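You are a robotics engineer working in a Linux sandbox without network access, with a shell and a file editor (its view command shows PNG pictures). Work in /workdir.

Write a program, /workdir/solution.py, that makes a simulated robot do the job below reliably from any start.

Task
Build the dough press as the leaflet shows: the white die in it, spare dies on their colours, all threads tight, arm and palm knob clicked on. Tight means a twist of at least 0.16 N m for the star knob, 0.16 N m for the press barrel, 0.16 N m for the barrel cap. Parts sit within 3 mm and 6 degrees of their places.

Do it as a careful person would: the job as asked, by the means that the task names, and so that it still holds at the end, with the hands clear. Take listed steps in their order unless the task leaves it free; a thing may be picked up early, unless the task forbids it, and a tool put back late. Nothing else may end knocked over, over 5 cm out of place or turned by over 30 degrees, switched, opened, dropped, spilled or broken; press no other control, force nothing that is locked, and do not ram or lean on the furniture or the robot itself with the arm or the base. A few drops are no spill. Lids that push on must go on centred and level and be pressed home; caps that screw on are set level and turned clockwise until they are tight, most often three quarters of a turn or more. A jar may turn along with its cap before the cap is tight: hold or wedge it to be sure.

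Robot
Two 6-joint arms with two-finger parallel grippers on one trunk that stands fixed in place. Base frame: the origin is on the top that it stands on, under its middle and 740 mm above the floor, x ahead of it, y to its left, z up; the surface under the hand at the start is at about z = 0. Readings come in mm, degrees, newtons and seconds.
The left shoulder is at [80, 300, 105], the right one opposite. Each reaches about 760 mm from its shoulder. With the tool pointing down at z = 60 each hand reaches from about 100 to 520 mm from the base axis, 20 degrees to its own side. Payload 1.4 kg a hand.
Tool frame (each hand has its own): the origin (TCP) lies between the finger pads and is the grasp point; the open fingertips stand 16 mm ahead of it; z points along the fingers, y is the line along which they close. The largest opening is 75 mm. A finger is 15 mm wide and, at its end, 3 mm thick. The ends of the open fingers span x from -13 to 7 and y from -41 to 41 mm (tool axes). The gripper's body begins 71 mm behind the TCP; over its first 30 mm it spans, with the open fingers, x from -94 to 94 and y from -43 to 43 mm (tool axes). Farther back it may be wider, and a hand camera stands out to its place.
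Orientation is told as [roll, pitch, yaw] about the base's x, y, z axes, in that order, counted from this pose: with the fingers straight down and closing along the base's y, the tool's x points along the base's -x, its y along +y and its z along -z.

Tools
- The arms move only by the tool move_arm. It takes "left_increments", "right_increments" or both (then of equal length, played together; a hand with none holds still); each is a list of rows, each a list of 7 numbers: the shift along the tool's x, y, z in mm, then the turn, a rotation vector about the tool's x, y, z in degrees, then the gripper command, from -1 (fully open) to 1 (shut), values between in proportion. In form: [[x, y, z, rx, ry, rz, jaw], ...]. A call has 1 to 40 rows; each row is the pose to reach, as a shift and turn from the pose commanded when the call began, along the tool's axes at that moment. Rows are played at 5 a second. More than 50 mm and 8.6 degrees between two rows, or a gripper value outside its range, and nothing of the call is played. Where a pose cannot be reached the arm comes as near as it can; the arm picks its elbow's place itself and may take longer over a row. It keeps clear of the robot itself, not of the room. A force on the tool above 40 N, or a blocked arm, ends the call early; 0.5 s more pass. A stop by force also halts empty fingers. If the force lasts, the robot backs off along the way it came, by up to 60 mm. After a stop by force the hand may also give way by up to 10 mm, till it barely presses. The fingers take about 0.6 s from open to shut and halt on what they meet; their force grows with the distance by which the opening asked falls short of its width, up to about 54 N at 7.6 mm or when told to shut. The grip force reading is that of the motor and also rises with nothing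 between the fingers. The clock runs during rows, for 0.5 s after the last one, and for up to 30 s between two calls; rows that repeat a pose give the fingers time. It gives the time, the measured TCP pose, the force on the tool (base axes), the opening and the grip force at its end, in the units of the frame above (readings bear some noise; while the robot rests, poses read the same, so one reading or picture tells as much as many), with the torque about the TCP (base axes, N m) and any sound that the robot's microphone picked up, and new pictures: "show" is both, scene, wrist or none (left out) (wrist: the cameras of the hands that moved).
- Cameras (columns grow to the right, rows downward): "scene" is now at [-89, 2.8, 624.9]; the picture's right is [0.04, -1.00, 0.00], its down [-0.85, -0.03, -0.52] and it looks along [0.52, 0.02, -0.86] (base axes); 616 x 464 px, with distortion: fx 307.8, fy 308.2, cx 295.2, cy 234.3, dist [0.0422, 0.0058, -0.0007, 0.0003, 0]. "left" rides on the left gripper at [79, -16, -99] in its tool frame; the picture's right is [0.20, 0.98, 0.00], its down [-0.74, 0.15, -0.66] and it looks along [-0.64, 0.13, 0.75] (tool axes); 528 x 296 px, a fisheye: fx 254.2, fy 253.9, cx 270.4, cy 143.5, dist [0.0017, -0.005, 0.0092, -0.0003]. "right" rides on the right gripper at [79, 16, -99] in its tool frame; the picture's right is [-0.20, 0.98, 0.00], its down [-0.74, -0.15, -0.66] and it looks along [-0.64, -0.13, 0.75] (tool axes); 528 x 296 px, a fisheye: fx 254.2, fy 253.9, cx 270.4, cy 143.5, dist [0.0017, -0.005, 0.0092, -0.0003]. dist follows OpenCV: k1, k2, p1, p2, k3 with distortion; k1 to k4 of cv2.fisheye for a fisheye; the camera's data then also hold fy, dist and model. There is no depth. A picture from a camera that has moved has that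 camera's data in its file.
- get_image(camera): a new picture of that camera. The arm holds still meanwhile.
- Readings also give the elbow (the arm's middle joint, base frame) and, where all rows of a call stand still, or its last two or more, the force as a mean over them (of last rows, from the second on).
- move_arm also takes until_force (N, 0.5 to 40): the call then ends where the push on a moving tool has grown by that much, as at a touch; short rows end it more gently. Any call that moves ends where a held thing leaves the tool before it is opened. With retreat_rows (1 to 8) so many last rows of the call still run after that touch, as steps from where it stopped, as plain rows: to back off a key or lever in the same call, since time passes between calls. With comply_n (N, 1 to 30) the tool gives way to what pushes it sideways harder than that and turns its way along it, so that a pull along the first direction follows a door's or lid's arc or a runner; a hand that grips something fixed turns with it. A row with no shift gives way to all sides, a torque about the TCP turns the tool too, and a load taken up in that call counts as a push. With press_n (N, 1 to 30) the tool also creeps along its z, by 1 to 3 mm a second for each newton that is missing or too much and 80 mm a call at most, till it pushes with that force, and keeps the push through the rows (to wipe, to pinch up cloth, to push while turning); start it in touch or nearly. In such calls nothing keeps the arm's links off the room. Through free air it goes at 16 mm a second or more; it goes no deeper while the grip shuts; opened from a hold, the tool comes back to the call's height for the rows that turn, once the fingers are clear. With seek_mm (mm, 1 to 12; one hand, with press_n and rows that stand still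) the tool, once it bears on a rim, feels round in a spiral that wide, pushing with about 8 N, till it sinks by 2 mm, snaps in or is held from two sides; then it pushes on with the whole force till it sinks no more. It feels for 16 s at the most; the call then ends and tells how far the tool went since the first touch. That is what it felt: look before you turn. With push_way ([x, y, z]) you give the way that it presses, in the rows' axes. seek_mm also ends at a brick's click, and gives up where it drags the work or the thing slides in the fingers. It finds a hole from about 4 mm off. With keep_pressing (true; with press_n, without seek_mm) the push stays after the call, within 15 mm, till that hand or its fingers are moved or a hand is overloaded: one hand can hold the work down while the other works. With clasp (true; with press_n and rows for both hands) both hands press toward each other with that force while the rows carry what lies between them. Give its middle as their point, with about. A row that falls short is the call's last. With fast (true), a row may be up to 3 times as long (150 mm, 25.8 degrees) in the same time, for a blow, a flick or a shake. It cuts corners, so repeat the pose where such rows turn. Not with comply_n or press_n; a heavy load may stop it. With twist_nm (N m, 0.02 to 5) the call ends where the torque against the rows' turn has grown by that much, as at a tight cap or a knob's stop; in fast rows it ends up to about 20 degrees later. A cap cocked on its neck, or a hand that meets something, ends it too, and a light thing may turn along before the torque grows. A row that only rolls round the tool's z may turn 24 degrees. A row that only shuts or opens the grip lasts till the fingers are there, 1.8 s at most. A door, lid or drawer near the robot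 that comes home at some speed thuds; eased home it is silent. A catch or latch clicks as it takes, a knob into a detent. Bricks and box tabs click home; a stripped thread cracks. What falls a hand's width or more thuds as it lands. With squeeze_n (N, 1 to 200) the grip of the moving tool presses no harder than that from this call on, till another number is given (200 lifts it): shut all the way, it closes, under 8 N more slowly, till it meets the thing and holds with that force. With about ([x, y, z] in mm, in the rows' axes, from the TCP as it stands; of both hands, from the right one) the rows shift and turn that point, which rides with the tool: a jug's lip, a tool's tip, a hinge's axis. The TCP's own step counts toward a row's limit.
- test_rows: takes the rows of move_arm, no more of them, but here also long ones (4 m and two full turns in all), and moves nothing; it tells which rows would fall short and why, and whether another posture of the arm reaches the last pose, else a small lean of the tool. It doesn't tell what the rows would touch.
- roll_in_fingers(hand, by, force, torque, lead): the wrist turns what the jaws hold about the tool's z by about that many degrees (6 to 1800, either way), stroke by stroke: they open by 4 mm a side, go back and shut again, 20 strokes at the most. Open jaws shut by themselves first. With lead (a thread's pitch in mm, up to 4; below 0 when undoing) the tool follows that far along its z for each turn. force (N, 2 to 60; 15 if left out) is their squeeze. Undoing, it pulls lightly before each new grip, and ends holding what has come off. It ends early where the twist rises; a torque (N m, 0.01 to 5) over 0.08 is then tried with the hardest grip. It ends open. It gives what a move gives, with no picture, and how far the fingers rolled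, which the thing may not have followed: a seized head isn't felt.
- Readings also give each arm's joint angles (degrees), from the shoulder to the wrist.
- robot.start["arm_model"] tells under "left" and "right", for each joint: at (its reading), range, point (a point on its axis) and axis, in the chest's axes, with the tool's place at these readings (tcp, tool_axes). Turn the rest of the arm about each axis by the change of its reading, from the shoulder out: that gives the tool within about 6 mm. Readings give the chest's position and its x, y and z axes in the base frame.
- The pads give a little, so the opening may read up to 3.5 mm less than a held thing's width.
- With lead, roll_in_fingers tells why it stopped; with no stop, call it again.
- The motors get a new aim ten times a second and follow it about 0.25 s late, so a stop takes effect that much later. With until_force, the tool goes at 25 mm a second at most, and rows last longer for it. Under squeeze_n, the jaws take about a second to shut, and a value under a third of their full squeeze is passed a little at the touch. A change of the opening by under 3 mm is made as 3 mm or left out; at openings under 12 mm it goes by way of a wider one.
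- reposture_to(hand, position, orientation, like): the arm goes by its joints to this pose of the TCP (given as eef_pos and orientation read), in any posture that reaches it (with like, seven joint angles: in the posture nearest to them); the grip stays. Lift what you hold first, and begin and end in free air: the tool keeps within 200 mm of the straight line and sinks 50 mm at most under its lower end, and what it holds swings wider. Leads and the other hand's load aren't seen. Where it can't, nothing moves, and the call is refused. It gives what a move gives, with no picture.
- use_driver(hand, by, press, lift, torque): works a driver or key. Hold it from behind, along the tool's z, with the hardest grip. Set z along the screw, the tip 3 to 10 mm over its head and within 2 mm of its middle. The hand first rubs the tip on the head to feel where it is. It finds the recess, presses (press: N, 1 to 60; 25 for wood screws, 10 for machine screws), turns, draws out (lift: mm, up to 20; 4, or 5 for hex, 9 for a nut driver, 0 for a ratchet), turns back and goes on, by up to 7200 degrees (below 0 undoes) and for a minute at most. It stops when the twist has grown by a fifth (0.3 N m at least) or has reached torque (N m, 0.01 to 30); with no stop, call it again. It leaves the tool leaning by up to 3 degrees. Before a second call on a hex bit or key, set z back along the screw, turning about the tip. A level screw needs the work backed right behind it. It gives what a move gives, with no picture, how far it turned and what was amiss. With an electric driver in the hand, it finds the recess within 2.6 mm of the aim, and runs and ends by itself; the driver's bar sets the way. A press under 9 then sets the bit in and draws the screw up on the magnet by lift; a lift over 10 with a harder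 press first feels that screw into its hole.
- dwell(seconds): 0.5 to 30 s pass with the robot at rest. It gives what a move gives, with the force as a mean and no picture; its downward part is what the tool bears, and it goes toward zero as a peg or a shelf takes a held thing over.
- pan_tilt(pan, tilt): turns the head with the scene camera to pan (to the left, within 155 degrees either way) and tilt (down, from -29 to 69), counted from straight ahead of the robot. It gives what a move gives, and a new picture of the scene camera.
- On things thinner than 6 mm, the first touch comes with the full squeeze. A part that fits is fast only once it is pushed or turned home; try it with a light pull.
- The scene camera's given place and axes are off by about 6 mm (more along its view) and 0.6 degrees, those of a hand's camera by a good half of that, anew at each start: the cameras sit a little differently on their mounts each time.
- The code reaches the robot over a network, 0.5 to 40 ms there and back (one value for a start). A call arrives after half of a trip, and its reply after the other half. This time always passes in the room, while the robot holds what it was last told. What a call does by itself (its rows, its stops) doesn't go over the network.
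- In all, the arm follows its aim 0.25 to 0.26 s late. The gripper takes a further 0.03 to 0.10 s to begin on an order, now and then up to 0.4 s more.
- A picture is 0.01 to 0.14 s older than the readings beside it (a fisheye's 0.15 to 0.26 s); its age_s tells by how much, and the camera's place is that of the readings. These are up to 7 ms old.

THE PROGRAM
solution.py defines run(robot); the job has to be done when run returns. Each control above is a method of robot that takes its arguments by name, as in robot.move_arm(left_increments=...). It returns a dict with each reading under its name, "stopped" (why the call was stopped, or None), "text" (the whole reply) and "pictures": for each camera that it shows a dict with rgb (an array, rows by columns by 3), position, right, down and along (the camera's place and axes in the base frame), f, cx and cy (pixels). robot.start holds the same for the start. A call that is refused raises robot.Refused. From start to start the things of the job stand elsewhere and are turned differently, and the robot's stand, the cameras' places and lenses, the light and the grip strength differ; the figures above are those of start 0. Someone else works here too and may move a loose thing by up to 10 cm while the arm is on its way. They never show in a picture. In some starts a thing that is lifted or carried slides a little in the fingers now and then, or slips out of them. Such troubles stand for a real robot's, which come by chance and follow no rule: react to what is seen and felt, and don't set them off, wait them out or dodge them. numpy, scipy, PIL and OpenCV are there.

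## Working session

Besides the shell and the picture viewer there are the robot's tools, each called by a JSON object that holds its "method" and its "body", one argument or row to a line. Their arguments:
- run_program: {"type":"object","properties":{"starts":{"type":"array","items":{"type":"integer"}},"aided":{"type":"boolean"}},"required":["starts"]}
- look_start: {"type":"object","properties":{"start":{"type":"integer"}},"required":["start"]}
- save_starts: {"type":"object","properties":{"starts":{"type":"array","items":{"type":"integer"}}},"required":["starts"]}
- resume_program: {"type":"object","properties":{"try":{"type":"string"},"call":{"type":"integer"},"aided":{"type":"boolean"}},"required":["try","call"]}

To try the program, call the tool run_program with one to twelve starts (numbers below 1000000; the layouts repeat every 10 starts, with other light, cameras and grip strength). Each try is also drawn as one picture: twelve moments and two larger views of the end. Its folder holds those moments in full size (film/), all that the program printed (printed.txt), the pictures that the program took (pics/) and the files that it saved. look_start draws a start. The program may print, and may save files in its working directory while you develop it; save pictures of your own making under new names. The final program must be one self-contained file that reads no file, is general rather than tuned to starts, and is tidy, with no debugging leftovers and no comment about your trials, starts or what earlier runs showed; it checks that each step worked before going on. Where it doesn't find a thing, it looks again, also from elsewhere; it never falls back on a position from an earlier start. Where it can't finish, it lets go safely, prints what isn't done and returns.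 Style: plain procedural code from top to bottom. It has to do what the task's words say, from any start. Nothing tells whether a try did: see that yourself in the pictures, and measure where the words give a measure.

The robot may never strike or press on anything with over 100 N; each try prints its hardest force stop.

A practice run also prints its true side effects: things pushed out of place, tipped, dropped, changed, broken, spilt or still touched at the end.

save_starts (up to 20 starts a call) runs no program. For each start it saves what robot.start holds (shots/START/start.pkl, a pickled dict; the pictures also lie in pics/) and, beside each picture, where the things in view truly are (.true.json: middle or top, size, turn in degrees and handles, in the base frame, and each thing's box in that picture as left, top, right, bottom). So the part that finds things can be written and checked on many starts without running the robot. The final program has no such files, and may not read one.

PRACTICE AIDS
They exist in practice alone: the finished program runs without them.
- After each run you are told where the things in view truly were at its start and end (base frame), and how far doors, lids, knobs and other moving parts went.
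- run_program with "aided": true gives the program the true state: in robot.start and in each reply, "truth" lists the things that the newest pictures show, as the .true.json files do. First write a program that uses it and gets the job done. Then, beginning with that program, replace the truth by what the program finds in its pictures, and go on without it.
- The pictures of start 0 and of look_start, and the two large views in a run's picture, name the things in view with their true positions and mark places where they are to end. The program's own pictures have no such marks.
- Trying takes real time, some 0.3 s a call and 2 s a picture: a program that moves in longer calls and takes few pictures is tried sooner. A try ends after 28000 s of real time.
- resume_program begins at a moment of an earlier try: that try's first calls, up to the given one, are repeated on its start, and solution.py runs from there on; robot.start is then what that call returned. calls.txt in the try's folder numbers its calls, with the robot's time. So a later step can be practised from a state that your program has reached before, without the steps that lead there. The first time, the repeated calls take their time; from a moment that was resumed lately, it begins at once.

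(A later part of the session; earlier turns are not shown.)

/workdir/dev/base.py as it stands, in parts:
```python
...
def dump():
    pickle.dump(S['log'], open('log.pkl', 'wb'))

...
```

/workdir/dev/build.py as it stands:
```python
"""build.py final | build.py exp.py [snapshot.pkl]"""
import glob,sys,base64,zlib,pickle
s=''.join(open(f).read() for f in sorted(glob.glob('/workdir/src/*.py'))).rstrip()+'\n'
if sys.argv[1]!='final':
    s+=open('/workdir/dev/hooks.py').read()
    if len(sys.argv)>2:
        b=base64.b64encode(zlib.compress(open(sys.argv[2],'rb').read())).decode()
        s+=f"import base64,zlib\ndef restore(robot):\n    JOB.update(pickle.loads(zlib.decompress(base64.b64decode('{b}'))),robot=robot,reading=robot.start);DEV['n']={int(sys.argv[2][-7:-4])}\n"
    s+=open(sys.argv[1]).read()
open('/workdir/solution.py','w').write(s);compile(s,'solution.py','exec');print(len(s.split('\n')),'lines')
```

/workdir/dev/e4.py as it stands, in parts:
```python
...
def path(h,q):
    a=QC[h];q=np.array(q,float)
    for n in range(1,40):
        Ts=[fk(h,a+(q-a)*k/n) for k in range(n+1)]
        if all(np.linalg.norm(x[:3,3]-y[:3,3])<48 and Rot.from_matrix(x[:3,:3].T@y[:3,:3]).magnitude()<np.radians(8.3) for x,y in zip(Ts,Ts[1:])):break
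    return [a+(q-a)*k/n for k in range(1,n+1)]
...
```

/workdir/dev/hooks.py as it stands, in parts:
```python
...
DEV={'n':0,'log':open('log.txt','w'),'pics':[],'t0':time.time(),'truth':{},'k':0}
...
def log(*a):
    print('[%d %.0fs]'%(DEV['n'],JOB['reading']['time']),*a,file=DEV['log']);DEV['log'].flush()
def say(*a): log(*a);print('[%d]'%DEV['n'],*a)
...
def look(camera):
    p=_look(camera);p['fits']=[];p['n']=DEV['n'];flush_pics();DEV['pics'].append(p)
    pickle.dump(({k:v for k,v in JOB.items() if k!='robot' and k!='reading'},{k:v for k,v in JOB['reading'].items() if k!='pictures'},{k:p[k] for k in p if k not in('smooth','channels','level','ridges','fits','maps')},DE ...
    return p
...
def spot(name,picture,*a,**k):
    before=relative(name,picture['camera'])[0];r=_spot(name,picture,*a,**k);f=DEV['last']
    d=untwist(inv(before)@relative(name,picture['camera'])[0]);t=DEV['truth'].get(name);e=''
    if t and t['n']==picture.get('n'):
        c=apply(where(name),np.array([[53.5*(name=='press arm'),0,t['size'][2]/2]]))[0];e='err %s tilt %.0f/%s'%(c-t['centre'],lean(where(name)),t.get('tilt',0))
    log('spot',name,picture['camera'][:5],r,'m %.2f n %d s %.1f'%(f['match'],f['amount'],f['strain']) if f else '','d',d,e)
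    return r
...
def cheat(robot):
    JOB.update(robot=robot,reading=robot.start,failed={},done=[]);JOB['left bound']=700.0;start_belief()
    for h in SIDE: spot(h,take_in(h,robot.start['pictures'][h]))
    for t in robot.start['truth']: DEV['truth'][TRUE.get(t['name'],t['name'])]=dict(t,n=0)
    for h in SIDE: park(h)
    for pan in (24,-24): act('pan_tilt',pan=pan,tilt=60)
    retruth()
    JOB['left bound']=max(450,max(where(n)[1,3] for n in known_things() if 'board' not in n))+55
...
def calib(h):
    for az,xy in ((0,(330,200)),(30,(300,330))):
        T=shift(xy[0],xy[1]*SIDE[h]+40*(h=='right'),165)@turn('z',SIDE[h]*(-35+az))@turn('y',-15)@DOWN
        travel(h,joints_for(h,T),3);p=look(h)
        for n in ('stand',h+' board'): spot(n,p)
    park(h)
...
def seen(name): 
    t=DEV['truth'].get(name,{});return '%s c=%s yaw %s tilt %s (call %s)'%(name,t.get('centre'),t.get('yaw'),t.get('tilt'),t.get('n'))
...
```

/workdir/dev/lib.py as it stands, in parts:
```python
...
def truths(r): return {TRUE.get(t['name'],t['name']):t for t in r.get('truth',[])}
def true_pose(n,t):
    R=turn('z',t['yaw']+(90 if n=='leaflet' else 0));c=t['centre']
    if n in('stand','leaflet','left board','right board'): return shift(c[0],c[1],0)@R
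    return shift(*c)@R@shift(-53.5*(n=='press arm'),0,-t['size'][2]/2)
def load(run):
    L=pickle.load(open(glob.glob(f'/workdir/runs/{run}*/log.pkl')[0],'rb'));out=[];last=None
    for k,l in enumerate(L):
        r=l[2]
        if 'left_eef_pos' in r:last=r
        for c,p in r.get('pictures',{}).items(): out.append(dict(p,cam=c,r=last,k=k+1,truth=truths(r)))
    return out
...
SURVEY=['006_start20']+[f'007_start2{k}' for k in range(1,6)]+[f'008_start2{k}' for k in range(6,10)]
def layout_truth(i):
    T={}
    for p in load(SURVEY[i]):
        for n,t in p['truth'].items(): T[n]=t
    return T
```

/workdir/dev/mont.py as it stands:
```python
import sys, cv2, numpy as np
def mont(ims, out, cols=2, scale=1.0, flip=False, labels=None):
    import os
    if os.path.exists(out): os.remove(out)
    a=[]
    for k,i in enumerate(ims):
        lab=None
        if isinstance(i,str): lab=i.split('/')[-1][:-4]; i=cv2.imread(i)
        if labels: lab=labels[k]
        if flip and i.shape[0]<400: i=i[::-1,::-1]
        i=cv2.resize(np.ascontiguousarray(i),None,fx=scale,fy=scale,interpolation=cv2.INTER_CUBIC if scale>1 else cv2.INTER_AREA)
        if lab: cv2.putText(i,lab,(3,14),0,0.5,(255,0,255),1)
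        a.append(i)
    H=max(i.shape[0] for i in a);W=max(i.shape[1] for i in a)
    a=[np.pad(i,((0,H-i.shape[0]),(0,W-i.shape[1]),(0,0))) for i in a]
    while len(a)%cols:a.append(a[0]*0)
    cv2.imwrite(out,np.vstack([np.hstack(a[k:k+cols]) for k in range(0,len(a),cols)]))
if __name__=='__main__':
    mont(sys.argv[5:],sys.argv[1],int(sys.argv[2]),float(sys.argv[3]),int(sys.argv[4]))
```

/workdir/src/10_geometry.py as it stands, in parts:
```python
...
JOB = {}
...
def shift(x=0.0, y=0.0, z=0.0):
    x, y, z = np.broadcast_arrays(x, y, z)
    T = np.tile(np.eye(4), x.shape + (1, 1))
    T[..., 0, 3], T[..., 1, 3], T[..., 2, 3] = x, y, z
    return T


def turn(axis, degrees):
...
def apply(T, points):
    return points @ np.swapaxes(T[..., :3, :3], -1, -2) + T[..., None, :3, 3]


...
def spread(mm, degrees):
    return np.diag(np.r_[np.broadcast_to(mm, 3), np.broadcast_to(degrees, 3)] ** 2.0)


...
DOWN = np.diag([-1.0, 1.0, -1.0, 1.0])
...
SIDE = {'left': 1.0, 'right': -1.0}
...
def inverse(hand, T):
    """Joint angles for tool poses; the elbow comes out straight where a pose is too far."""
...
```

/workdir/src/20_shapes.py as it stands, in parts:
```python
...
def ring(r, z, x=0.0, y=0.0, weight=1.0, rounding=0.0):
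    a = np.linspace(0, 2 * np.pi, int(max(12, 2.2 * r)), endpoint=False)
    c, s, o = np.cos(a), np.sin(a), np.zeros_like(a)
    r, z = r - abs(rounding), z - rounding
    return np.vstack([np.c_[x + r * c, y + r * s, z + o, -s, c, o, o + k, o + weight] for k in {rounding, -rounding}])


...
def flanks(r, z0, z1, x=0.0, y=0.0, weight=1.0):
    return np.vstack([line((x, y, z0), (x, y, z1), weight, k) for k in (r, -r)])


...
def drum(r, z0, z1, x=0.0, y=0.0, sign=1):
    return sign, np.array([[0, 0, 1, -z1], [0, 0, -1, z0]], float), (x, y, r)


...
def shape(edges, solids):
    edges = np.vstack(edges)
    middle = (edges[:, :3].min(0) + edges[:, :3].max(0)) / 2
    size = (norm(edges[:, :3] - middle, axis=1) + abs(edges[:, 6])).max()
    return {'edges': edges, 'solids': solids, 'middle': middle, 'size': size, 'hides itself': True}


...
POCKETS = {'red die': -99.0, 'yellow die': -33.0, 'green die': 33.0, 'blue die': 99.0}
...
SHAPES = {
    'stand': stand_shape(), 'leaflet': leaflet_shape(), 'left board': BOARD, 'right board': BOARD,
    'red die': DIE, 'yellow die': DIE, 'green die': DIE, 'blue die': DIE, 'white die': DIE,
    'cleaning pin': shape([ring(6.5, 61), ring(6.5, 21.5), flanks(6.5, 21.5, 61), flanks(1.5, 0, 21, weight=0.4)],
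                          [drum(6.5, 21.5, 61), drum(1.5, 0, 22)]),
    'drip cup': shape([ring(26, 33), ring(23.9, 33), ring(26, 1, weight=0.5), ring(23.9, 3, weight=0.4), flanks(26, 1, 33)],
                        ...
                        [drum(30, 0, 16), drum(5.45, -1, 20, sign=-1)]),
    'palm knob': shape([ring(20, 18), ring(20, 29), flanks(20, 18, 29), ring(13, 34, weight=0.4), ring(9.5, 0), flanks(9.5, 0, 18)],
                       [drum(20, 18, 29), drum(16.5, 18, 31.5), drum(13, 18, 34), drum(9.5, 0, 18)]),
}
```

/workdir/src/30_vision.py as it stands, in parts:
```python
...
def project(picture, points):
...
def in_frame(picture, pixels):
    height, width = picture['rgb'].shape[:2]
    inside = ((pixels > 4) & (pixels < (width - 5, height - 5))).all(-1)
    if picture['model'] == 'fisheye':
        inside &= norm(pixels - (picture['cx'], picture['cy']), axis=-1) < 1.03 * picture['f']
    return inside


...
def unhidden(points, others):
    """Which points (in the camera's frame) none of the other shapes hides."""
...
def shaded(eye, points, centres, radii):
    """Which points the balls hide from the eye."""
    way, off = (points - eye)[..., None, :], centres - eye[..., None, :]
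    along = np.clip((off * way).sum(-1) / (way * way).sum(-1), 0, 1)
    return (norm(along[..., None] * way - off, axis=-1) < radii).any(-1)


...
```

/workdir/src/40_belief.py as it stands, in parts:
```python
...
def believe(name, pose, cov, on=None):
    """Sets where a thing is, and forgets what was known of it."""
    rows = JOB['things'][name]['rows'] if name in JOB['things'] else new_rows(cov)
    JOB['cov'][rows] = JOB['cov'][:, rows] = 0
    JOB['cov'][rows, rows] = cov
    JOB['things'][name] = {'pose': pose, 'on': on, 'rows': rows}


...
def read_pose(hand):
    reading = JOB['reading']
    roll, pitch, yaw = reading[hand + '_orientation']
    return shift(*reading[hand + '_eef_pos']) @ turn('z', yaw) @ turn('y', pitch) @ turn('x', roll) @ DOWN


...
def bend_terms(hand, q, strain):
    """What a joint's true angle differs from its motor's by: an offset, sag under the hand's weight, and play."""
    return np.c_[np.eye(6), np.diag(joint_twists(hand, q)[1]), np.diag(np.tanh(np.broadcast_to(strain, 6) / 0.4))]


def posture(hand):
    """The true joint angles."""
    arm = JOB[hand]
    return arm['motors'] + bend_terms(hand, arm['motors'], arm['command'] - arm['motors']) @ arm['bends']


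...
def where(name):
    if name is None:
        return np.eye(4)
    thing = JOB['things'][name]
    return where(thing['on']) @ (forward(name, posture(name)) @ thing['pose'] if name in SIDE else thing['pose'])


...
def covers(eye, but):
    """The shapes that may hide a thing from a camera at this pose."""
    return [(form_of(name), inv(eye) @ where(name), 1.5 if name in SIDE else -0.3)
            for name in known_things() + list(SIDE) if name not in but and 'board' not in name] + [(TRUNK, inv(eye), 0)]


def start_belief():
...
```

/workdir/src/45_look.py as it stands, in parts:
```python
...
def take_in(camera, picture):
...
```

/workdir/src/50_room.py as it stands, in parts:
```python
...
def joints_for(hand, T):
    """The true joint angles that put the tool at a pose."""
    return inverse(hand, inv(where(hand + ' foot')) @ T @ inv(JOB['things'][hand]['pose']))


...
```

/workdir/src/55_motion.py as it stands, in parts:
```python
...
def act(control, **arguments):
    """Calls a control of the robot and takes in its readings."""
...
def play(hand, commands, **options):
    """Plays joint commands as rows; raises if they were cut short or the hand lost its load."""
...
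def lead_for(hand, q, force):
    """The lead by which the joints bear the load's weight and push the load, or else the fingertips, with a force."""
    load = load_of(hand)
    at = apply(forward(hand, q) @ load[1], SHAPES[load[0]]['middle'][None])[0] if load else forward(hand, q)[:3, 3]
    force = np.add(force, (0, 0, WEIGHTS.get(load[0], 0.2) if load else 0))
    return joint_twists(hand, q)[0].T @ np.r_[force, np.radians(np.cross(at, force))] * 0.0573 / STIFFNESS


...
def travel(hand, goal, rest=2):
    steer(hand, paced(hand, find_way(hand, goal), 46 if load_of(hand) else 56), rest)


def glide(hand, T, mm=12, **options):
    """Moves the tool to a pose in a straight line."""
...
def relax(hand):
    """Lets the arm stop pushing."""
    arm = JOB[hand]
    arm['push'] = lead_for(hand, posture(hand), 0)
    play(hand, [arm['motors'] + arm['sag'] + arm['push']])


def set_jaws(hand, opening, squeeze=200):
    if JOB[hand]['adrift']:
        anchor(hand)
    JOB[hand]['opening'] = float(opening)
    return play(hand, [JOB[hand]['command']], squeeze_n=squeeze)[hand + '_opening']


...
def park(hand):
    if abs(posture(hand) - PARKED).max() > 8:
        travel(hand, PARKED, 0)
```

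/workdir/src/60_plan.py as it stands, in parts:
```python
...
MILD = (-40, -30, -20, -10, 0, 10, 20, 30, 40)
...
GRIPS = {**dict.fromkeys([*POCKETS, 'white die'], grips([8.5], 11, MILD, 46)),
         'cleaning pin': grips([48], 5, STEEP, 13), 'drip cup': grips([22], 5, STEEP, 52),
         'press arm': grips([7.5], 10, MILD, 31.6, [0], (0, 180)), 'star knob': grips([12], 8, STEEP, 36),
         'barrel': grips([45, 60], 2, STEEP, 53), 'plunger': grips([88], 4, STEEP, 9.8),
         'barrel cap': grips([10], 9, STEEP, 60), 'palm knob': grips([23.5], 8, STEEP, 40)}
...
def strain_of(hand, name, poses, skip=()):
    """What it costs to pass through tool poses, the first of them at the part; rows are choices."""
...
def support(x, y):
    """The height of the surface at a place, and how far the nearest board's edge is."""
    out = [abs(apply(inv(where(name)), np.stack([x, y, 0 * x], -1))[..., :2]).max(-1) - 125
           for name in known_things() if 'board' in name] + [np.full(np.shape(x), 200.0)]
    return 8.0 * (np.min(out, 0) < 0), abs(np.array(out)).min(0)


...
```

```bash
cd /workdir; python3 - <<'E'
import re
def sub(f,a,b):
    s=open(f).read();assert a in s,(f,a);open(f,'w').write(s.replace(a,b))
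sub('src/55_motion.py',"""    arm['push'] = lead_for(hand, posture(hand), 0)
    play(hand, [arm['motors'] + arm['sag'] + arm['push']])""","""    rows = 1 + int(abs(arm['push']).sum() / 7)
    arm['push'] = lead_for(hand, posture(hand), 0)
    play(hand, np.linspace(arm['command'], arm['motors'] + arm['sag'] + arm['push'], rows + 1)[1:])""")
sub('src/40_belief.py',"""    return arm['motors'] + bend_terms(hand, arm['motors'], arm['command'] - arm['motors']) @ arm['bends']""",
"""    return arm['motors'] + bend_terms(hand, arm['motors'], arm['command'] - arm['motors']) @ arm['bends'] - 0.08 * arm['push']""")
sub('src/20_shapes.py',"""    'palm knob': shape([ring(20, 18), ring(20, 29), flanks(20, 18, 29), ring(13, 34, weight=0.4), ring(9.5, 0), flanks(9.5, 0, 18)],
                       [drum(20, 18, 29), drum(16.5, 18, 31.5), drum(13, 18, 34), drum(9.5, 0, 18)]),""",
"""    'palm knob': shape([ring(20.1, 17.5), ring(20.1, 29), flanks(20.1, 17.5, 29), ring(14.5, 34, weight=0.4), ring(11.7, 0),
                        flanks(11.7, 0, 17.5)], [drum(20, 17.5, 29), drum(17, 18, 31.5), drum(14.5, 18, 34), drum(11.7, 0, 18)]),""")
E
cat > dev/x5.py <<'E'
def cloth_pose(x,y,z,closing=None):
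    a,t=(v.ravel() for v in np.meshgrid(np.arange(0,360,15),MILD))
    T=shift(x,y,z)@turn('z',a)@turn('y',-t)@DOWN@shift(z=-15)
    GRIPS['towel']={'width':40}
    c=strain_of('left','towel',np.stack([T,shift(z=60)@T,shift(z=170)@T],1))+(t/25)**2
    say('pose',a[c.argmin()],t[c.argmin()],c.min());return T[c.argmin()]
@guarded
def run(robot):
    cheat(robot);act('pan_tilt',pan=30,tilt=50);look('scene');calib('left')
    six='blue die' in DEV['truth'] and DEV['truth']['blue die']['centre'][1]>550
    x,y=(520,430) if six else (565,515)
    T=cloth_pose(x,y,5);JOB['left']['opening']=55.
    travel('left',joints_for('left',shift(z=70)@T),3);look('left')
    glide('left',T,6);look('left');say(where('left')[:3,3]-T[:3,3])
    say('width',set_jaws('left',0,20));look('left')
    glide('left',shift(z=60)@T);look('left');look('scene')
    glide('left',shift(60,20,60)@T);look('left');look('scene')
    glide('left',shift(60,20,35)@T);set_jaws('left',55);glide('left',shift(60,20,110)@T);look('left');park('left');look('scene')
    say(seen('white die'),seen('green die'))
    T=cloth_pose(590,490,10);JOB['left']['opening']=60.
    travel('left',joints_for('left',shift(z=90)@T),3);look('left')
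    glide('left',T,6);say(where('left')[:3,3]-T[:3,3]);say('width',set_jaws('left',0,20));look('left')
    glide('left',shift(z=170)@T);look('scene');say(seen('white die'),seen('green die'))
    glide('left',shift(z=30)@T);set_jaws('left',55);glide('left',shift(z=120)@T);park('left');look('scene')
E
python3 dev/build.py dev/x5.py
```

```text
1411 lines
```

{"method": "run_program", "body": {
  "starts": [34,36],
  "aided": true
}}

```text
start 34: the program ran to its end; ended at 23 s after 15 calls; force stops 0; side effects: none; picture: runs/017_start34/film.png
truly, at the start (base frame, mm): dough press stand middle [285.0, 93.0, 60.0], turned -94.0 degrees; green press die middle [521.0, 532.0, 6.0], turned 6.0 degrees; white press die middle [422.0, 181.0, 6.0], turned 116.0 degrees; red press die middle [453.0, 400.0, 10.0], turned 170.0 degrees; blue press die middle [306.0, 479.0, 14.0], turned -99.0 degrees; yellow press die middle [310.0, 379.0, 14.0], turned -180.0 degrees; steel drip cup middle [230.0, 439.0, 25.0], turned -180.0 degrees; cleaning pin middle [233.0, 297.0, 39.0], turned -180.0 degrees; press plunger middle [155.0, -258.0, 58.0], turned -173.0 degrees; press arm middle [480.0, -382.0, 10.0], turned -179.0 degrees; star knob middle [263.0, -404.0, 10.0], turned -126.0 degrees; press barrel middle [391.0, -122.0, 37.0], turned 73.0 degrees; barrel cap middle [203.0, -162.0, 16.0], turned 148.0 degrees; palm knob middle [500.0, -193.0, 17.0], turned -153.0 degrees; die board middle [310.0, 379.0, 15.0], turned -90.0 degrees; press parts board middle [319.0, -202.0, 4.0], turned -90.0 degrees
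truly, at the end (base frame, mm): dough press stand middle [195.0, 105.0, 60.0], turned -83.0 degrees; green press die middle [521.0, 532.0, 6.0], turned 6.0 degrees; white press die middle [422.0, 181.0, 6.0], turned 116.0 degrees; red press die middle [453.0, 400.0, 10.0], turned 170.0 degrees; yellow press die middle [310.0, 379.0, 14.0], turned -180.0 degrees; steel drip cup middle [230.0, 439.0, 25.0], turned -180.0 degrees; cleaning pin middle [233.0, 297.0, 39.0], turned -180.0 degrees; press plunger middle [155.0, -258.0, 58.0], turned -173.0 degrees; press arm middle [480.0, -382.0, 10.0], turned -179.0 degrees; star knob middle [263.0, -404.0, 10.0], turned -126.0 degrees; press barrel middle [391.0, -122.0, 37.0], turned 73.0 degrees; barrel cap middle [203.0, -162.0, 16.0], turned 148.0 degrees; palm knob middle [500.0, -193.0, 17.0], turned -153.0 degrees; green checked napkin middle [602.0, 500.0, 26.0], its own corners [[610.0, 513.0, 1.0], [547.0, 564.0, 1.0], [547.0, 460.0, 33.0], [701.0, 497.0, 27.0]], 18% lying open; die board middle [310.0, 379.0, 15.0], turned -90.0 degrees; dough press leaflet middle [585.0, 72.0, 133.0], turned -89.0 degrees
[13] pose 0 0 1000.0
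[15] Traceback (most recent call last):
  File "solution.py", line 1349, in run
    try: f(robot)
         ~^^^^^^^
  File "solution.py", line 1400, in run
    glide('left',T,6);look('left');say(where('left')[:3,3]-T[:3,3])
    ~~~~~^^^^^^^^^^^^
  File "solution.py", line 1361, in glide
    r=_glide(hand,T,*a,**k);l=load_of(hand)
  File "solution.py", line 886, in glide
    raise RuntimeError('a pose is beyond the %s arm' % hand)
RuntimeError: a pose is beyond the left arm

[15] real 30 s, sim 23 s, cpu 1 s

start 36: the program ran to its end; ended at 74 s after 43 calls; force stops 0; side effects: none; picture: runs/017_start36/film.png
truly, at the start (base frame, mm): dough press stand middle [295.0, 87.0, 60.0], turned -90.0 degrees; green press die middle [500.0, 358.0, 6.0], turned -180.0 degrees; red press die middle [356.0, 276.0, 14.0], turned -72.0 degrees; blue press die middle [458.0, 578.0, 6.0], turned 143.0 degrees; yellow press die middle [310.0, 379.0, 14.0], turned -180.0 degrees; steel drip cup middle [221.0, 596.0, 17.0], turned -82.0 degrees; cleaning pin middle [233.0, 297.0, 39.0], turned -180.0 degrees; press plunger middle [550.0, -234.0, 58.0], turned 79.0 degrees; press arm middle [355.0, -98.0, 18.0], turned -3.0 degrees; star knob middle [424.0, -5.0, 10.0], turned 57.0 degrees; press barrel middle [461.0, -370.0, 29.0], turned 78.0 degrees; barrel cap middle [384.0, -246.0, 16.0], turned -159.0 degrees; palm knob middle [149.0, -313.0, 17.0], turned -112.0 degrees; die board middle [310.0, 379.0, 15.0], turned -90.0 degrees; press parts board middle [310.0, -206.0, 4.0], turned -90.0 degrees; dough press leaflet middle [580.0, 87.0, 133.0], turned -90.0 degrees
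truly, at the end (base frame, mm): dough press stand middle [295.0, 87.0, 60.0], turned -90.0 degrees; green press die middle [500.0, 358.0, 6.0], turned -180.0 degrees; white press die middle [553.0, 441.0, 6.0], turned 32.0 degrees; red press die middle [356.0, 276.0, 14.0], turned -72.0 degrees; blue press die middle [458.0, 578.0, 6.0], turned 143.0 degrees; yellow press die middle [310.0, 379.0, 14.0], turned -180.0 degrees; steel drip cup middle [221.0, 596.0, 17.0], turned -82.0 degrees; cleaning pin middle [233.0, 297.0, 39.0], turned -180.0 degrees; press plunger middle [550.0, -234.0, 58.0], turned 79.0 degrees; press arm middle [355.0, -98.0, 18.0], turned -3.0 degrees; star knob middle [424.0, -5.0, 10.0], turned 57.0 degrees; press barrel middle [461.0, -370.0, 29.0], turned 78.0 degrees; barrel cap middle [384.0, -246.0, 16.0], turned -159.0 degrees; palm knob middle [149.0, -313.0, 17.0], turned -112.0 degrees
[13] pose 15 30 4.223075552081331
[17] [-1.4  0.6  3.1]
[18] width 2.2
[31] white die c=[553.0, 441.0, 6.0] yaw 32.0 tilt 0 (call 31) green die c=[500.0, 358.0, 6.0] yaw -180.0 tilt 0 (call 31)
[31] pose 15 40 3.4052606555174454
[34] [ 1.2 -1.  -4.9]
[35] width 7.4
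[38] white die c=[553.0, 441.0, 6.0] yaw 32.0 tilt 0 (call 38) green die c=[500.0, 358.0, 6.0] yaw -180.0 tilt 0 (call 38)
[43] real 178 s, sim 74 s, cpu 2 s
```

```bash
cd /workdir; ls runs/017_start36/*.jpg; python3 dev/mont.py pics/a.png 3 0.45 0 runs/017_start36/v0{14,16,19,21,22,24,25,31,33,36,38,43}.jpg 2>&1 | tail -1; cut -c1-220 runs/017_start34/log.txt | head -40
```

```text
runs/017_start36/v008.jpg
runs/017_start36/v010.jpg
runs/017_start36/v012.jpg
runs/017_start36/v015.jpg
runs/017_start36/v017.jpg
runs/017_start36/v019.jpg
runs/017_start36/v021.jpg
runs/017_start36/v022.jpg
runs/017_start36/v024.jpg
runs/017_start36/v025.jpg
runs/017_start36/v029.jpg
runs/017_start36/v031.jpg
runs/017_start36/v033.jpg
runs/017_start36/v036.jpg
runs/017_start36/v038.jpg
runs/017_start36/v043.jpg

[0 0s] spot left left  True m 0.89 n 96 s 0.9 d [ 0.7  2.4 -0.5  0.2  0.2 -0.1] 
[0 0s] spot right right True m 0.90 n 96 s 2.3 d [ 5.1 -1.4 -6.2  0.2  0.2  0. ] 
[1 1s]    repo l 0  [397.4 293.  115.6] e [ 1. 25. 76. 79. 89.  1.] F [-0.3, -0.6, 0.1] [-0.01, -0.01, 0.0] op 75.0 
[2 4s]    move l 10 {'fast': True} [349.  305.1 511.9] e [ -1. -36.  95.  16.  90.   0.] F [0.4, 1.7, 5.1] [-0.07, 0.16, -0.11] op 75.0 
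[3 4s]    repo r 0  [ 396.9 -293.9  123.4] e [ 1. 25. 73. 82. 89.  1.] F [-0.1, 0.1, -0.2] [0.0, 0.01, -0.03] op 75.0 
[4 7s]    move r 10 {'fast': True} [ 348.7 -303.4  511.9] e [  0. -36.  95.  16.  91.   0.] F [-0.3, -2.2, 4.1] [0.04, 0.11, 0.08] op 75.0 
[5 8s]    pan_ r 0 {'pan': 24, 'tilt': 60} [ 349.1 -301.2  512.9] e [  0. -36.  95.  15.  91.  -0.] F [0.0, -2.2, 3.6] [0.06, 0.07, 0.04] op 75.0 
[6 10s]    pan_ r 0 {'pan': -24, 'tilt': 60} [ 349.2 -301.2  512.8] e [  0. -36.  95.  15.  91.  -0.] F [-0.2, -2.0, 3.4] [0.03, 0.11, 0.07] op 75.0 
[7 11s]    pan_ r 0 {'pan': 30, 'tilt': 50} [ 349.2 -301.2  512.7] e [  0. -36.  95.  15.  91.  -0.] F [-0.5, -1.4, 3.7] [0.04, 0.13, 0.03] op 75.0 
[9 14s]    move l 12 {'fast': True} [329.4 195.5 165.2] e [ 21.   0.  94.  71.  87. -14.] F [-4.0, 1.5, -4.6] [0.03, -0.07, 0.08] op 75.0 
[10 14s] spot stand left  False m 0.28 n 339 s 4.9 d [ 0. -0. -0. -0.  0.  0.] err [ 72. -11.   0.] tilt 0/0
[10 14s] spot left board left  True m 0.58 n 48 s 1.4 d [ 14.4 -14.1  -8.6  -1.2  -2.8   2.9] err [-0.1 -0.1 -0. ] tilt 0/0
[11 16s]    move l 7 {'fast': True} [298.8 330.1 165.1] e [ -8. -10. 104.  71.  84.  -9.] F [6.0, 0.8, 2.7] [0.08, -0.08, -0.04] op 75.0 
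[12 16s] spot stand left  False m 0.17 n 187 s 13.1 d [-0.  0.  0.  0. -0.  0.] err [ 90. -12.   0.] tilt 0/0
[12 16s] spot left board left  True m 0.72 n 86 s 3.9 d [-6.2  2.8 -0.9  0.2  0.6 -0.1] err [-2.2  0.7 -0. ] tilt 0/0
[13 19s]    move l 9 {'fast': True} [349.3 300.9 514.1] e [ -2. -35.  94.  15.  87.   4.] F [0.3, 3.2, -3.1] [0.1, 0.15, -0.07] op 75.0 
[13 19s] pose 0 0 1000.0
[14 23s]    move l 15 {'fast': True} [480.5 486.4  55.9] e [-22.  61.  29.  88.  90. -17.] F [-10.9, -5.7, -2.1] [-0.02, -0.08, 0.0] op 55.0 
[15 23s] Traceback (most recent call last):
  File "solution.py", line 1349, in run
    try: f(robot)
         ~^^^^^^^
  File "solution.py", line 1400, in run
    glide('left',T,6);look('left');say(where('left')[:3,3]-T[:3,3])
    ~~~~~^^^^^^^^^^^^
  File "solution.py", line 1361, in glide
    r=_glide(hand,T,*a,**k);l=load_of(hand)
  File "solution.py", line 886, in glide
    raise RuntimeError('a pose is beyond the %s arm' % hand)
RuntimeError: a pose is beyond the left arm

[15 23s] real 30 s, sim 23 s, cpu 1 s
```

```bash
cd /workdir; python3 - <<'E'
import sys;sys.path.insert(0,'dev')
from mont import *
ims=[];lab=[]
for n in (15,17,19,21,24,29,33,36):
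    ims.append(cv2.resize(cv2.imread('runs/017_start36/v%03d.jpg'%n),(464,260)));lab.append(str(n))
for n in (8,22,25,31,38,43):
    ims.append(cv2.imread('runs/017_start36/v%03d.jpg'%n)[170:430,300:764]);lab.append(str(n))
mont(ims,'pics/a.png',3,labels=lab)
E
```

```text
(no output)
```

View /workdir/pics/a.png

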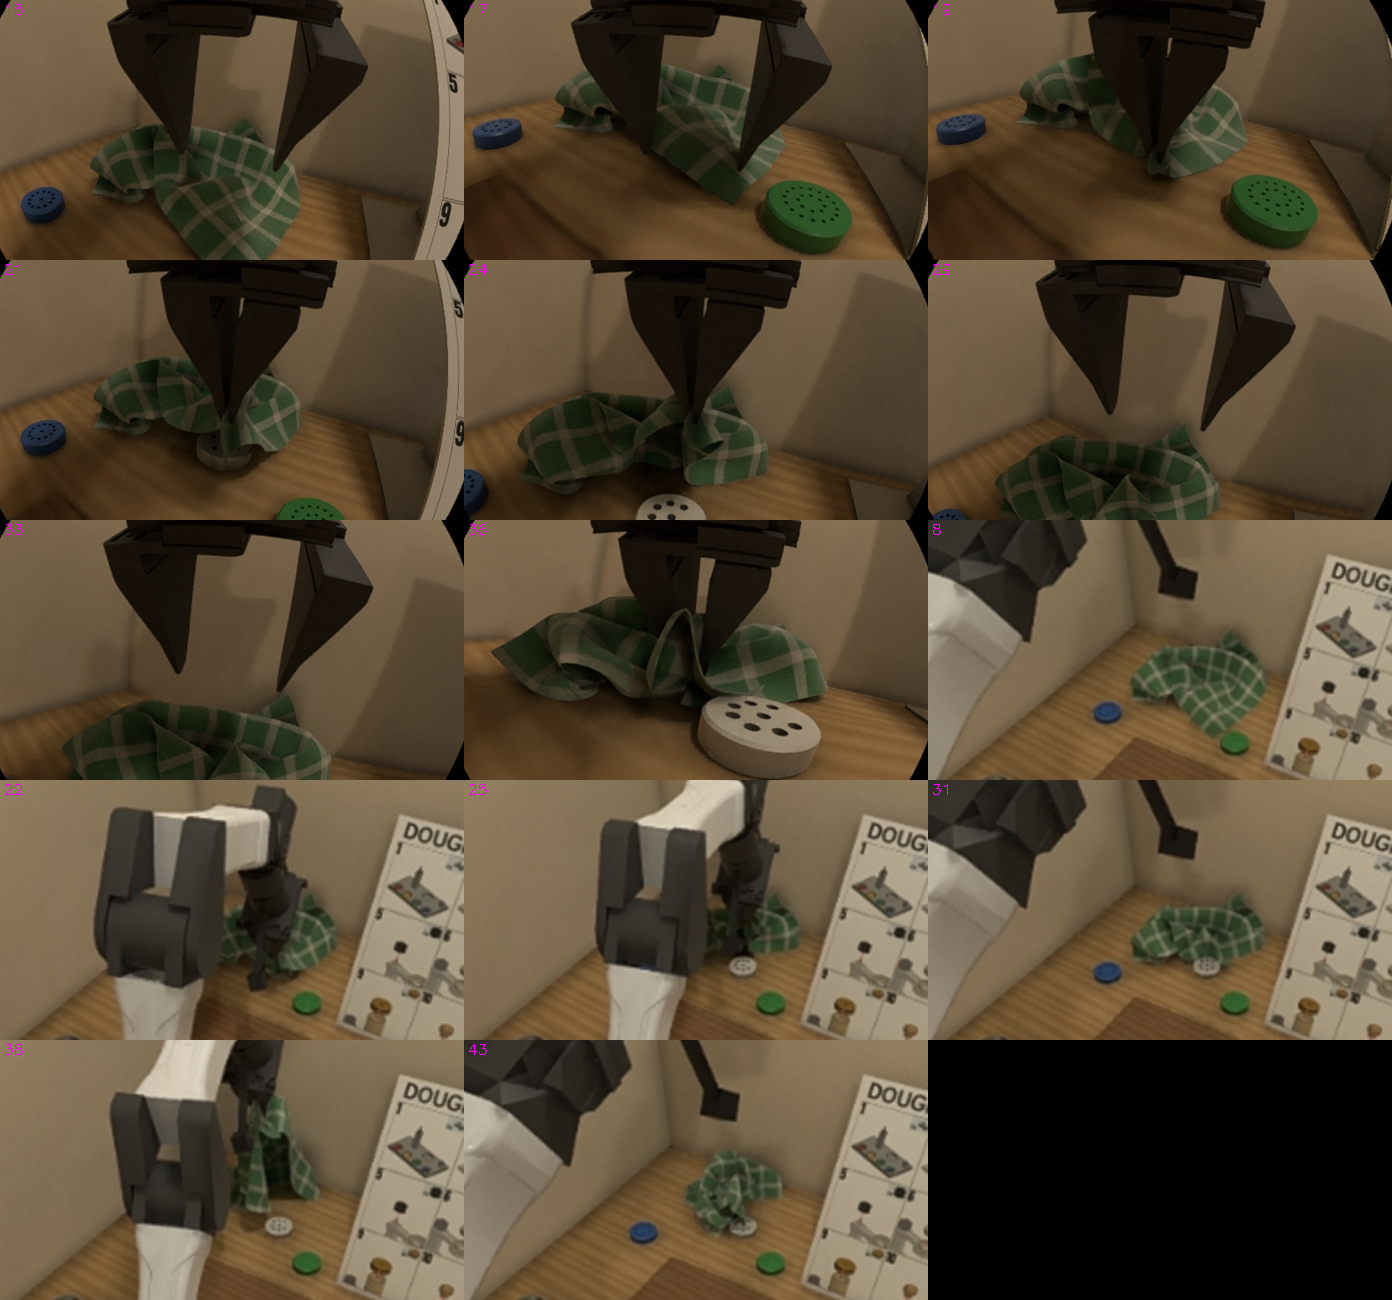

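{"method": "save_starts", "body": {
  "starts": [100,101,102,103,104,105,106,107,108,109,110,111,112,113,114,115,116,117,118,119]
}}

```text
shots/100: start.pkl, pics/000_scene.true.json, pics/000_right.true.json, pics/000_left.true.json
shots/101: start.pkl, pics/000_scene.true.json, pics/000_right.true.json, pics/000_left.true.json
shots/102: start.pkl, pics/000_scene.true.json, pics/000_right.true.json, pics/000_left.true.json
shots/103: start.pkl, pics/000_scene.true.json, pics/000_right.true.json, pics/000_left.true.json
shots/104: start.pkl, pics/000_scene.true.json, pics/000_right.true.json, pics/000_left.true.json
shots/105: start.pkl, pics/000_scene.true.json, pics/000_right.true.json, pics/000_left.true.json
shots/106: start.pkl, pics/000_scene.true.json, pics/000_right.true.json, pics/000_left.true.json
shots/107: start.pkl, pics/000_scene.true.json, pics/000_right.true.json, pics/000_left.true.json
shots/108: start.pkl, pics/000_scene.true.json, pics/000_right.true.json, pics/000_left.true.json
shots/109: start.pkl, pics/000_scene.true.json, pics/000_right.true.json, pics/000_left.true.json
shots/110: start.pkl, pics/000_scene.true.json, pics/000_right.true.json, pics/000_left.true.json
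shots/111: start.pkl, pics/000_scene.true.json, pics/000_right.true.json, pics/000_left.true.json
shots/112: start.pkl, pics/000_scene.true.json, pics/000_right.true.json, pics/000_left.true.json
shots/113: start.pkl, pics/000_scene.true.json, pics/000_right.true.json, pics/000_left.true.json
shots/114: start.pkl, pics/000_scene.true.json, pics/000_right.true.json, pics/000_left.true.json
shots/115: start.pkl, pics/000_scene.true.json, pics/000_right.true.json, pics/000_left.true.json
shots/116: start.pkl, pics/000_scene.true.json, pics/000_right.true.json, pics/000_left.true.json
shots/117: start.pkl, pics/000_scene.true.json, pics/000_right.true.json, pics/000_left.true.json
shots/118: start.pkl, pics/000_scene.true.json, pics/000_right.true.json, pics/000_left.true.json
shots/119: start.pkl, pics/000_scene.true.json, pics/000_right.true.json, pics/000_left.true.json
```

```bash
cd /workdir/dev; python3 - <<'E'
from lib import *
ims=[]
for s in range(100,120):
    r=pickle.load(open(f'../shots/{s}/start.pkl','rb'));ims.append(r['pictures']['scene']['rgb'][60:380,40:580,::-1])
mont(ims,'../pics/a.png',4,.7,labels=list(map(str,range(100,120))))
E
```

```text
(no output)
```

View /workdir/pics/a.png

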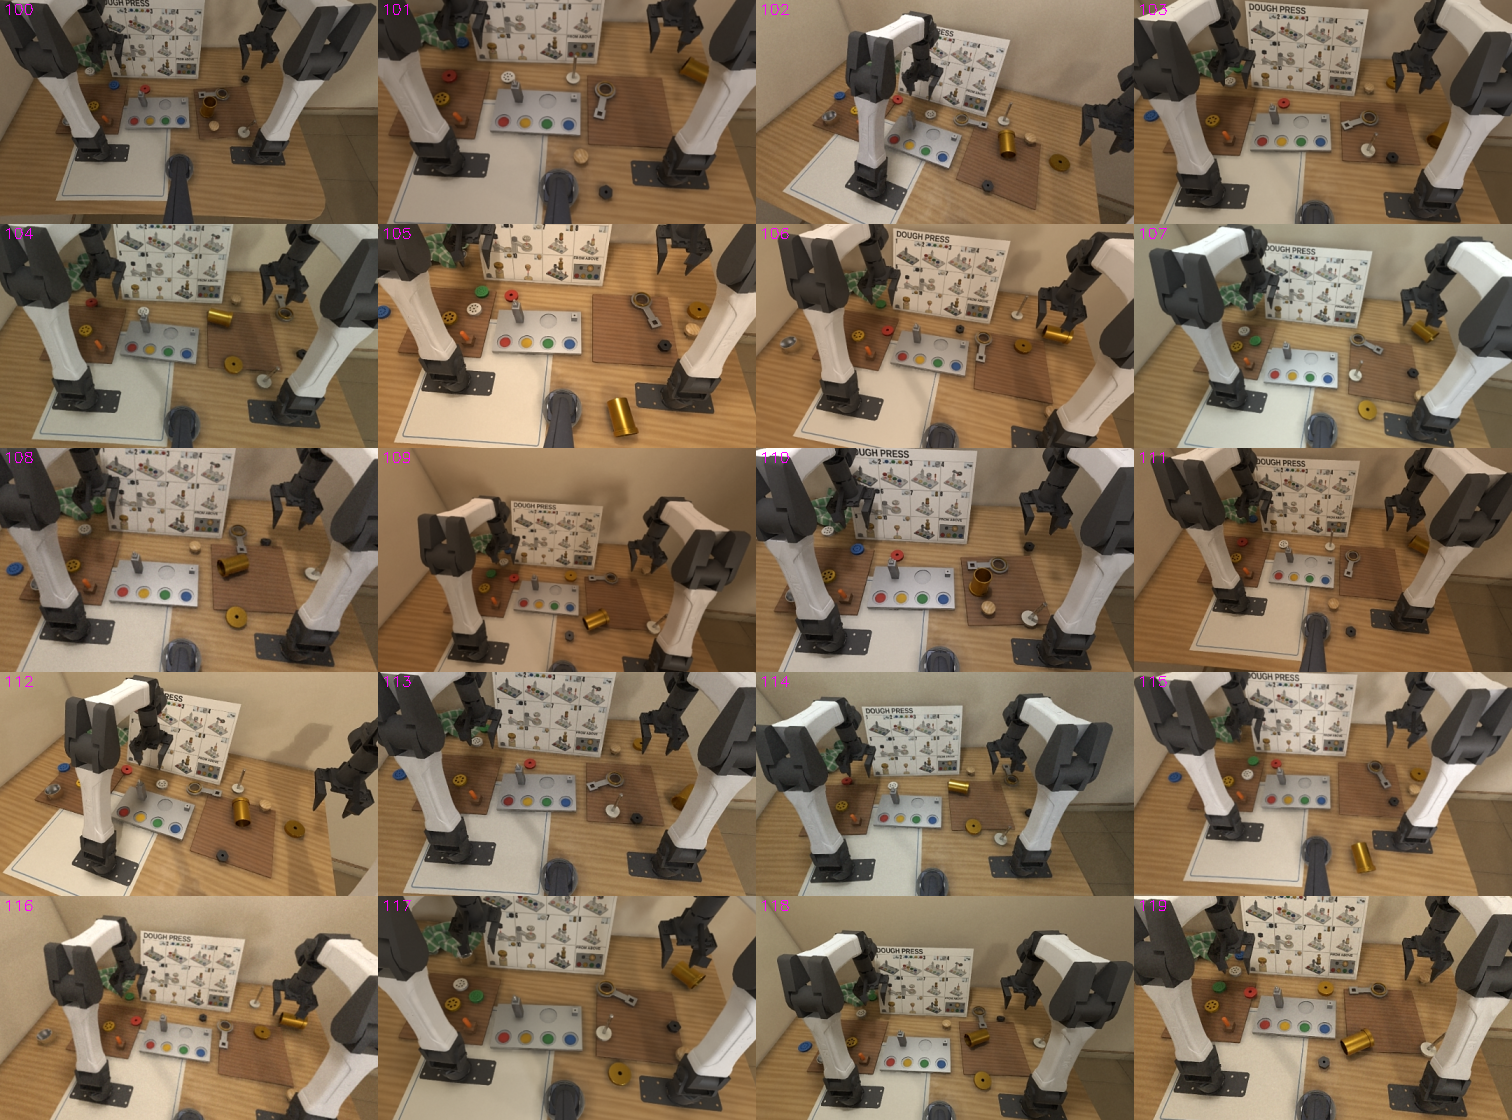

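```bash
cd /workdir/dev; cat > ds.py <<'E'
from lib import *
HEAD={1:-140,2:-170,3:135,4:-95,5:5,6:90,7:45,8:115,9:120}
def setup(r,start):
    JOB.clear();JOB.update(reading=start,failed={},done=[]);JOB['left bound']=700.;start_belief();JOB['reading']=r
    for h in SIDE: JOB[h]['motors']=JOB[h]['command']=JOB[h]['seen at']=inverse(h,read_pose(h))
def tpose(i,n,t):
    P=true_pose(n,t)
    if n=='cleaning pin':P=shift(*t['centre'][:2],8.5)
    if n=='barrel' and t.get('tilt',0)>45:P=shift(*t['centre'])@turn('z',HEAD[i])@turn('y',93)@shift(z=-42.5)
    return P
LT={}
def lt(i):
    if i not in LT:
        T=layout_truth(i);T.update(truths({'truth':json.load(open(f'../shots/{i}/pics/000_scene.true.json'))['things']}));LT[i]=T
    return LT[i]
def starts():
    for s in [*range(20),*range(100,120)]:
        r=pickle.load(open(f'../shots/{s}/start.pkl','rb'))
        for c in ('scene','left','right'):
            yield s,c,r,r,r['pictures'][c],truths({'truth':json.load(open(f'../shots/{s}/pics/000_{c}.true.json'))['things']})
def surveys():
    for i,run in enumerate(SURVEY):
        st=pickle.load(open(f'../shots/{i}/start.pkl','rb'))
        for p in load(run):
            if p['cam']!='scene':
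                st={'pictures':{h:p for h in SIDE},**{k:v for k,v in p['r'].items() if k!='pictures'}}
                o='left' if p['cam']=='right' else 'right'
                for k in('_eef_pos','_orientation'): st[o+k]=st[p['cam']+k]
            else: st=pickle.load(open(f'../shots/{i}/start.pkl','rb'))
            yield 20+i,p['cam'],st,p['r'],{k:v for k,v in p.items() if k not in('r','truth')},p['truth']
E
cat > c1.py <<'E'
from ds import *
def dots(r,z,n=8,x=0,y=0): a=np.arange(n)*2*np.pi/n;return np.c_[x+r*np.cos(a),y+r*np.sin(a),np.full(n,z)]
def axis(z0,z1,n=6): return np.c_[np.zeros((n,2)),np.linspace(z0,z1,n)]
PATCH={**{n:{n.split()[0]:dots(15,12)} for n in [*POCKETS,'white die']},'cleaning pin':{'orange':axis(32,57)},'drip cup':{'cup':dots(12,33)},
'press arm':{'grey':np.array([(x,y,11.3) for x in(20,30,40,50) for y in(-4,4)]),'neck':dots(25,19.7,8,90),'armring':dots(30,11.5,8,90)},'star knob':{'black':dots(10,19)},
'barrel':{'barrel':np.r_[axis(20,70),dots(14,45,6)]},'plunger':{'pl':dots(15,10)},'barrel cap':{'cap':dots(19,16)},'palm knob':{'palm':dots(10,30)},
'stand':{'plate':np.array([(x,y,16) for x in(-120,-80,-20,70,120) for y in(-5,10)]),**{'p'+n.split()[0]:dots(9,12,4,x,-42) for n,x in POCKETS.items()}},
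'left board':{'board':dots(100,8,12)},'right board':{'board':dots(100,8,12)},'leaflet':{'paper':np.array([(-96+134*f,y,265*f) for f in(.03,.5,.95) for y in(-202,202)])}}
out={}
X,Y=(a.ravel() for a in np.mgrid[-40:600:16.,-460:620:16.])
for s,c,st,r,p,T in itertools.chain(starts(),surveys()):
    i=s%10;setup(r,st)
    A={**lt(i),**T}
    for n,t in A.items():
        if n in SHAPES: believe(n,tpose(i,n,t),spread((1.5,1.5,1),(1,1,2)) if t.get('tilt',0)<3 else spread(2,10))
    pic=take_in(c,p)
    for n in('stand','left board','right board','leaflet'):
        if n in T: spot(n,pic,least=.45)
    E=inv(where(pic['camera']));cov=covers(where(pic['camera']),[])
    def sample(P,cv):
        q=apply(E,P);u=project(pic,q);ok=in_frame(pic,u)&(q[:,2]>0)&~shaded(np.zeros(3),q,*pic['arms']);ok[ok]=unhidden(q[ok],cv)
        u=np.round(u[ok]).astype(int);return np.log(pic['smooth'][u[:,1],u[:,0]]+6)
    h,e=support(X,Y);m=(h==0)&(e>15)&((X>200)|(Y<0))
    w=sample(np.c_[X,Y,0*X][m],cov)
    if len(w)<40: continue
    ref=np.median(w,0);out.setdefault('ref',[]).append((s,c,ref));out.setdefault('wood',[]).append((s,c,w[::10]-ref))
    for n in T:
        if n in PATCH and (n in('stand','leaflet','left board','right board') or spot(n,pic,least=.45)):
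            for mname,P in PATCH[n].items():
                v=sample(apply(where(n),P),covers(where(pic['camera']),[n]))
                if len(v): out.setdefault(mname,[]).append((s,c,v-ref))
pickle.dump(out,open('/tmp/cols.pkl','wb'))
M=np.array([[1,-1,0],[0,-1,1],[1/3,1/3,1/3]])
for k,v in out.items():
    a=np.vstack([x[2] for x in v])@M.T;print('%-8s %4d'%(k,len(v)),np.percentile(a,[5,50,95],axis=0).T.round(2).tolist())
E
time python3 c1.py
```

```text
ref       221 [[0.19, 0.26, 0.32], [-0.49, -0.43, -0.36], [4.46, 4.67, 4.88]]
wood      221 [[-0.2, -0.0, 0.05], [-0.08, -0.0, 0.3], [-0.51, -0.0, 0.4]]
plate     121 [[-0.23, -0.2, -0.16], [0.27, 0.34, 0.37], [-0.02, 0.3, 0.51]]
pred       93 [[0.58, 0.65, 0.79], [0.1, 0.24, 0.28], [-1.03, -0.41, -0.27]]
pyellow    99 [[-0.01, 0.02, 0.07], [-0.91, -0.68, -0.52], [-0.48, -0.07, 0.03]]
pgreen    107 [[-0.84, -0.77, -0.71], [-0.2, -0.13, -0.07], [-0.56, -0.32, -0.21]]
pblue     112 [[-0.66, -0.59, -0.53], [0.75, 0.79, 0.84], [-0.42, -0.26, -0.16]]
white     120 [[-0.19, -0.17, -0.12], [0.18, 0.27, 0.32], [-0.3, 0.26, 0.56]]
red       116 [[0.52, 0.71, 0.79], [0.05, 0.16, 0.26], [-0.72, -0.34, -0.12]]
blue       87 [[-0.72, -0.6, -0.39], [0.63, 0.79, 0.87], [-0.78, -0.42, -0.19]]
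yellow     96 [[-0.0, 0.06, 0.19], [-1.33, -0.83, -0.53], [-1.15, -0.38, 0.05]]
orange     70 [[0.39, 0.45, 0.52], [-0.67, -0.44, -0.27], [-0.6, -0.35, -0.11]]
pl        102 [[-0.19, -0.17, -0.12], [0.2, 0.26, 0.3], [-0.08, 0.36, 0.49]]
grey      117 [[-0.22, -0.18, -0.14], [0.25, 0.31, 0.36], [-0.07, 0.16, 0.41]]
neck      139 [[-0.08, 0.02, 0.11], [-0.66, -0.17, 0.12], [-0.87, -0.35, 0.06]]
armring   140 [[-0.2, -0.08, 0.08], [-0.46, 0.16, 0.35], [-0.89, -0.2, 0.24]]
black     106 [[-0.21, -0.17, -0.05], [0.13, 0.31, 0.37], [-1.17, -0.82, -0.31]]
barrel    111 [[-0.03, 0.09, 0.32], [-1.29, -0.87, -0.43], [-1.28, -0.53, 0.23]]
palm       96 [[-0.07, -0.03, 0.01], [-0.04, 0.02, 0.13], [-0.14, 0.18, 0.34]]
board     247 [[0.03, 0.08, 0.13], [-0.07, 0.02, 0.11], [-0.71, -0.3, -0.13]]
paper      45 [[-0.2, -0.17, -0.13], [0.25, 0.3, 0.33], [-0.18, 0.33, 0.59]]
green      98 [[-0.88, -0.77, -0.45], [-0.33, -0.22, 0.02], [-0.99, -0.48, -0.2]]
cup        58 [[-0.23, -0.18, -0.11], [0.18, 0.29, 0.37], [-0.85, -0.27, 0.12]]
cap       104 [[0.02, 0.09, 0.15], [-1.0, -0.83, -0.63], [-0.77, -0.47, 0.05]]
real	2m53.329s
user	5m6.090s
sys	0m0.868s
```

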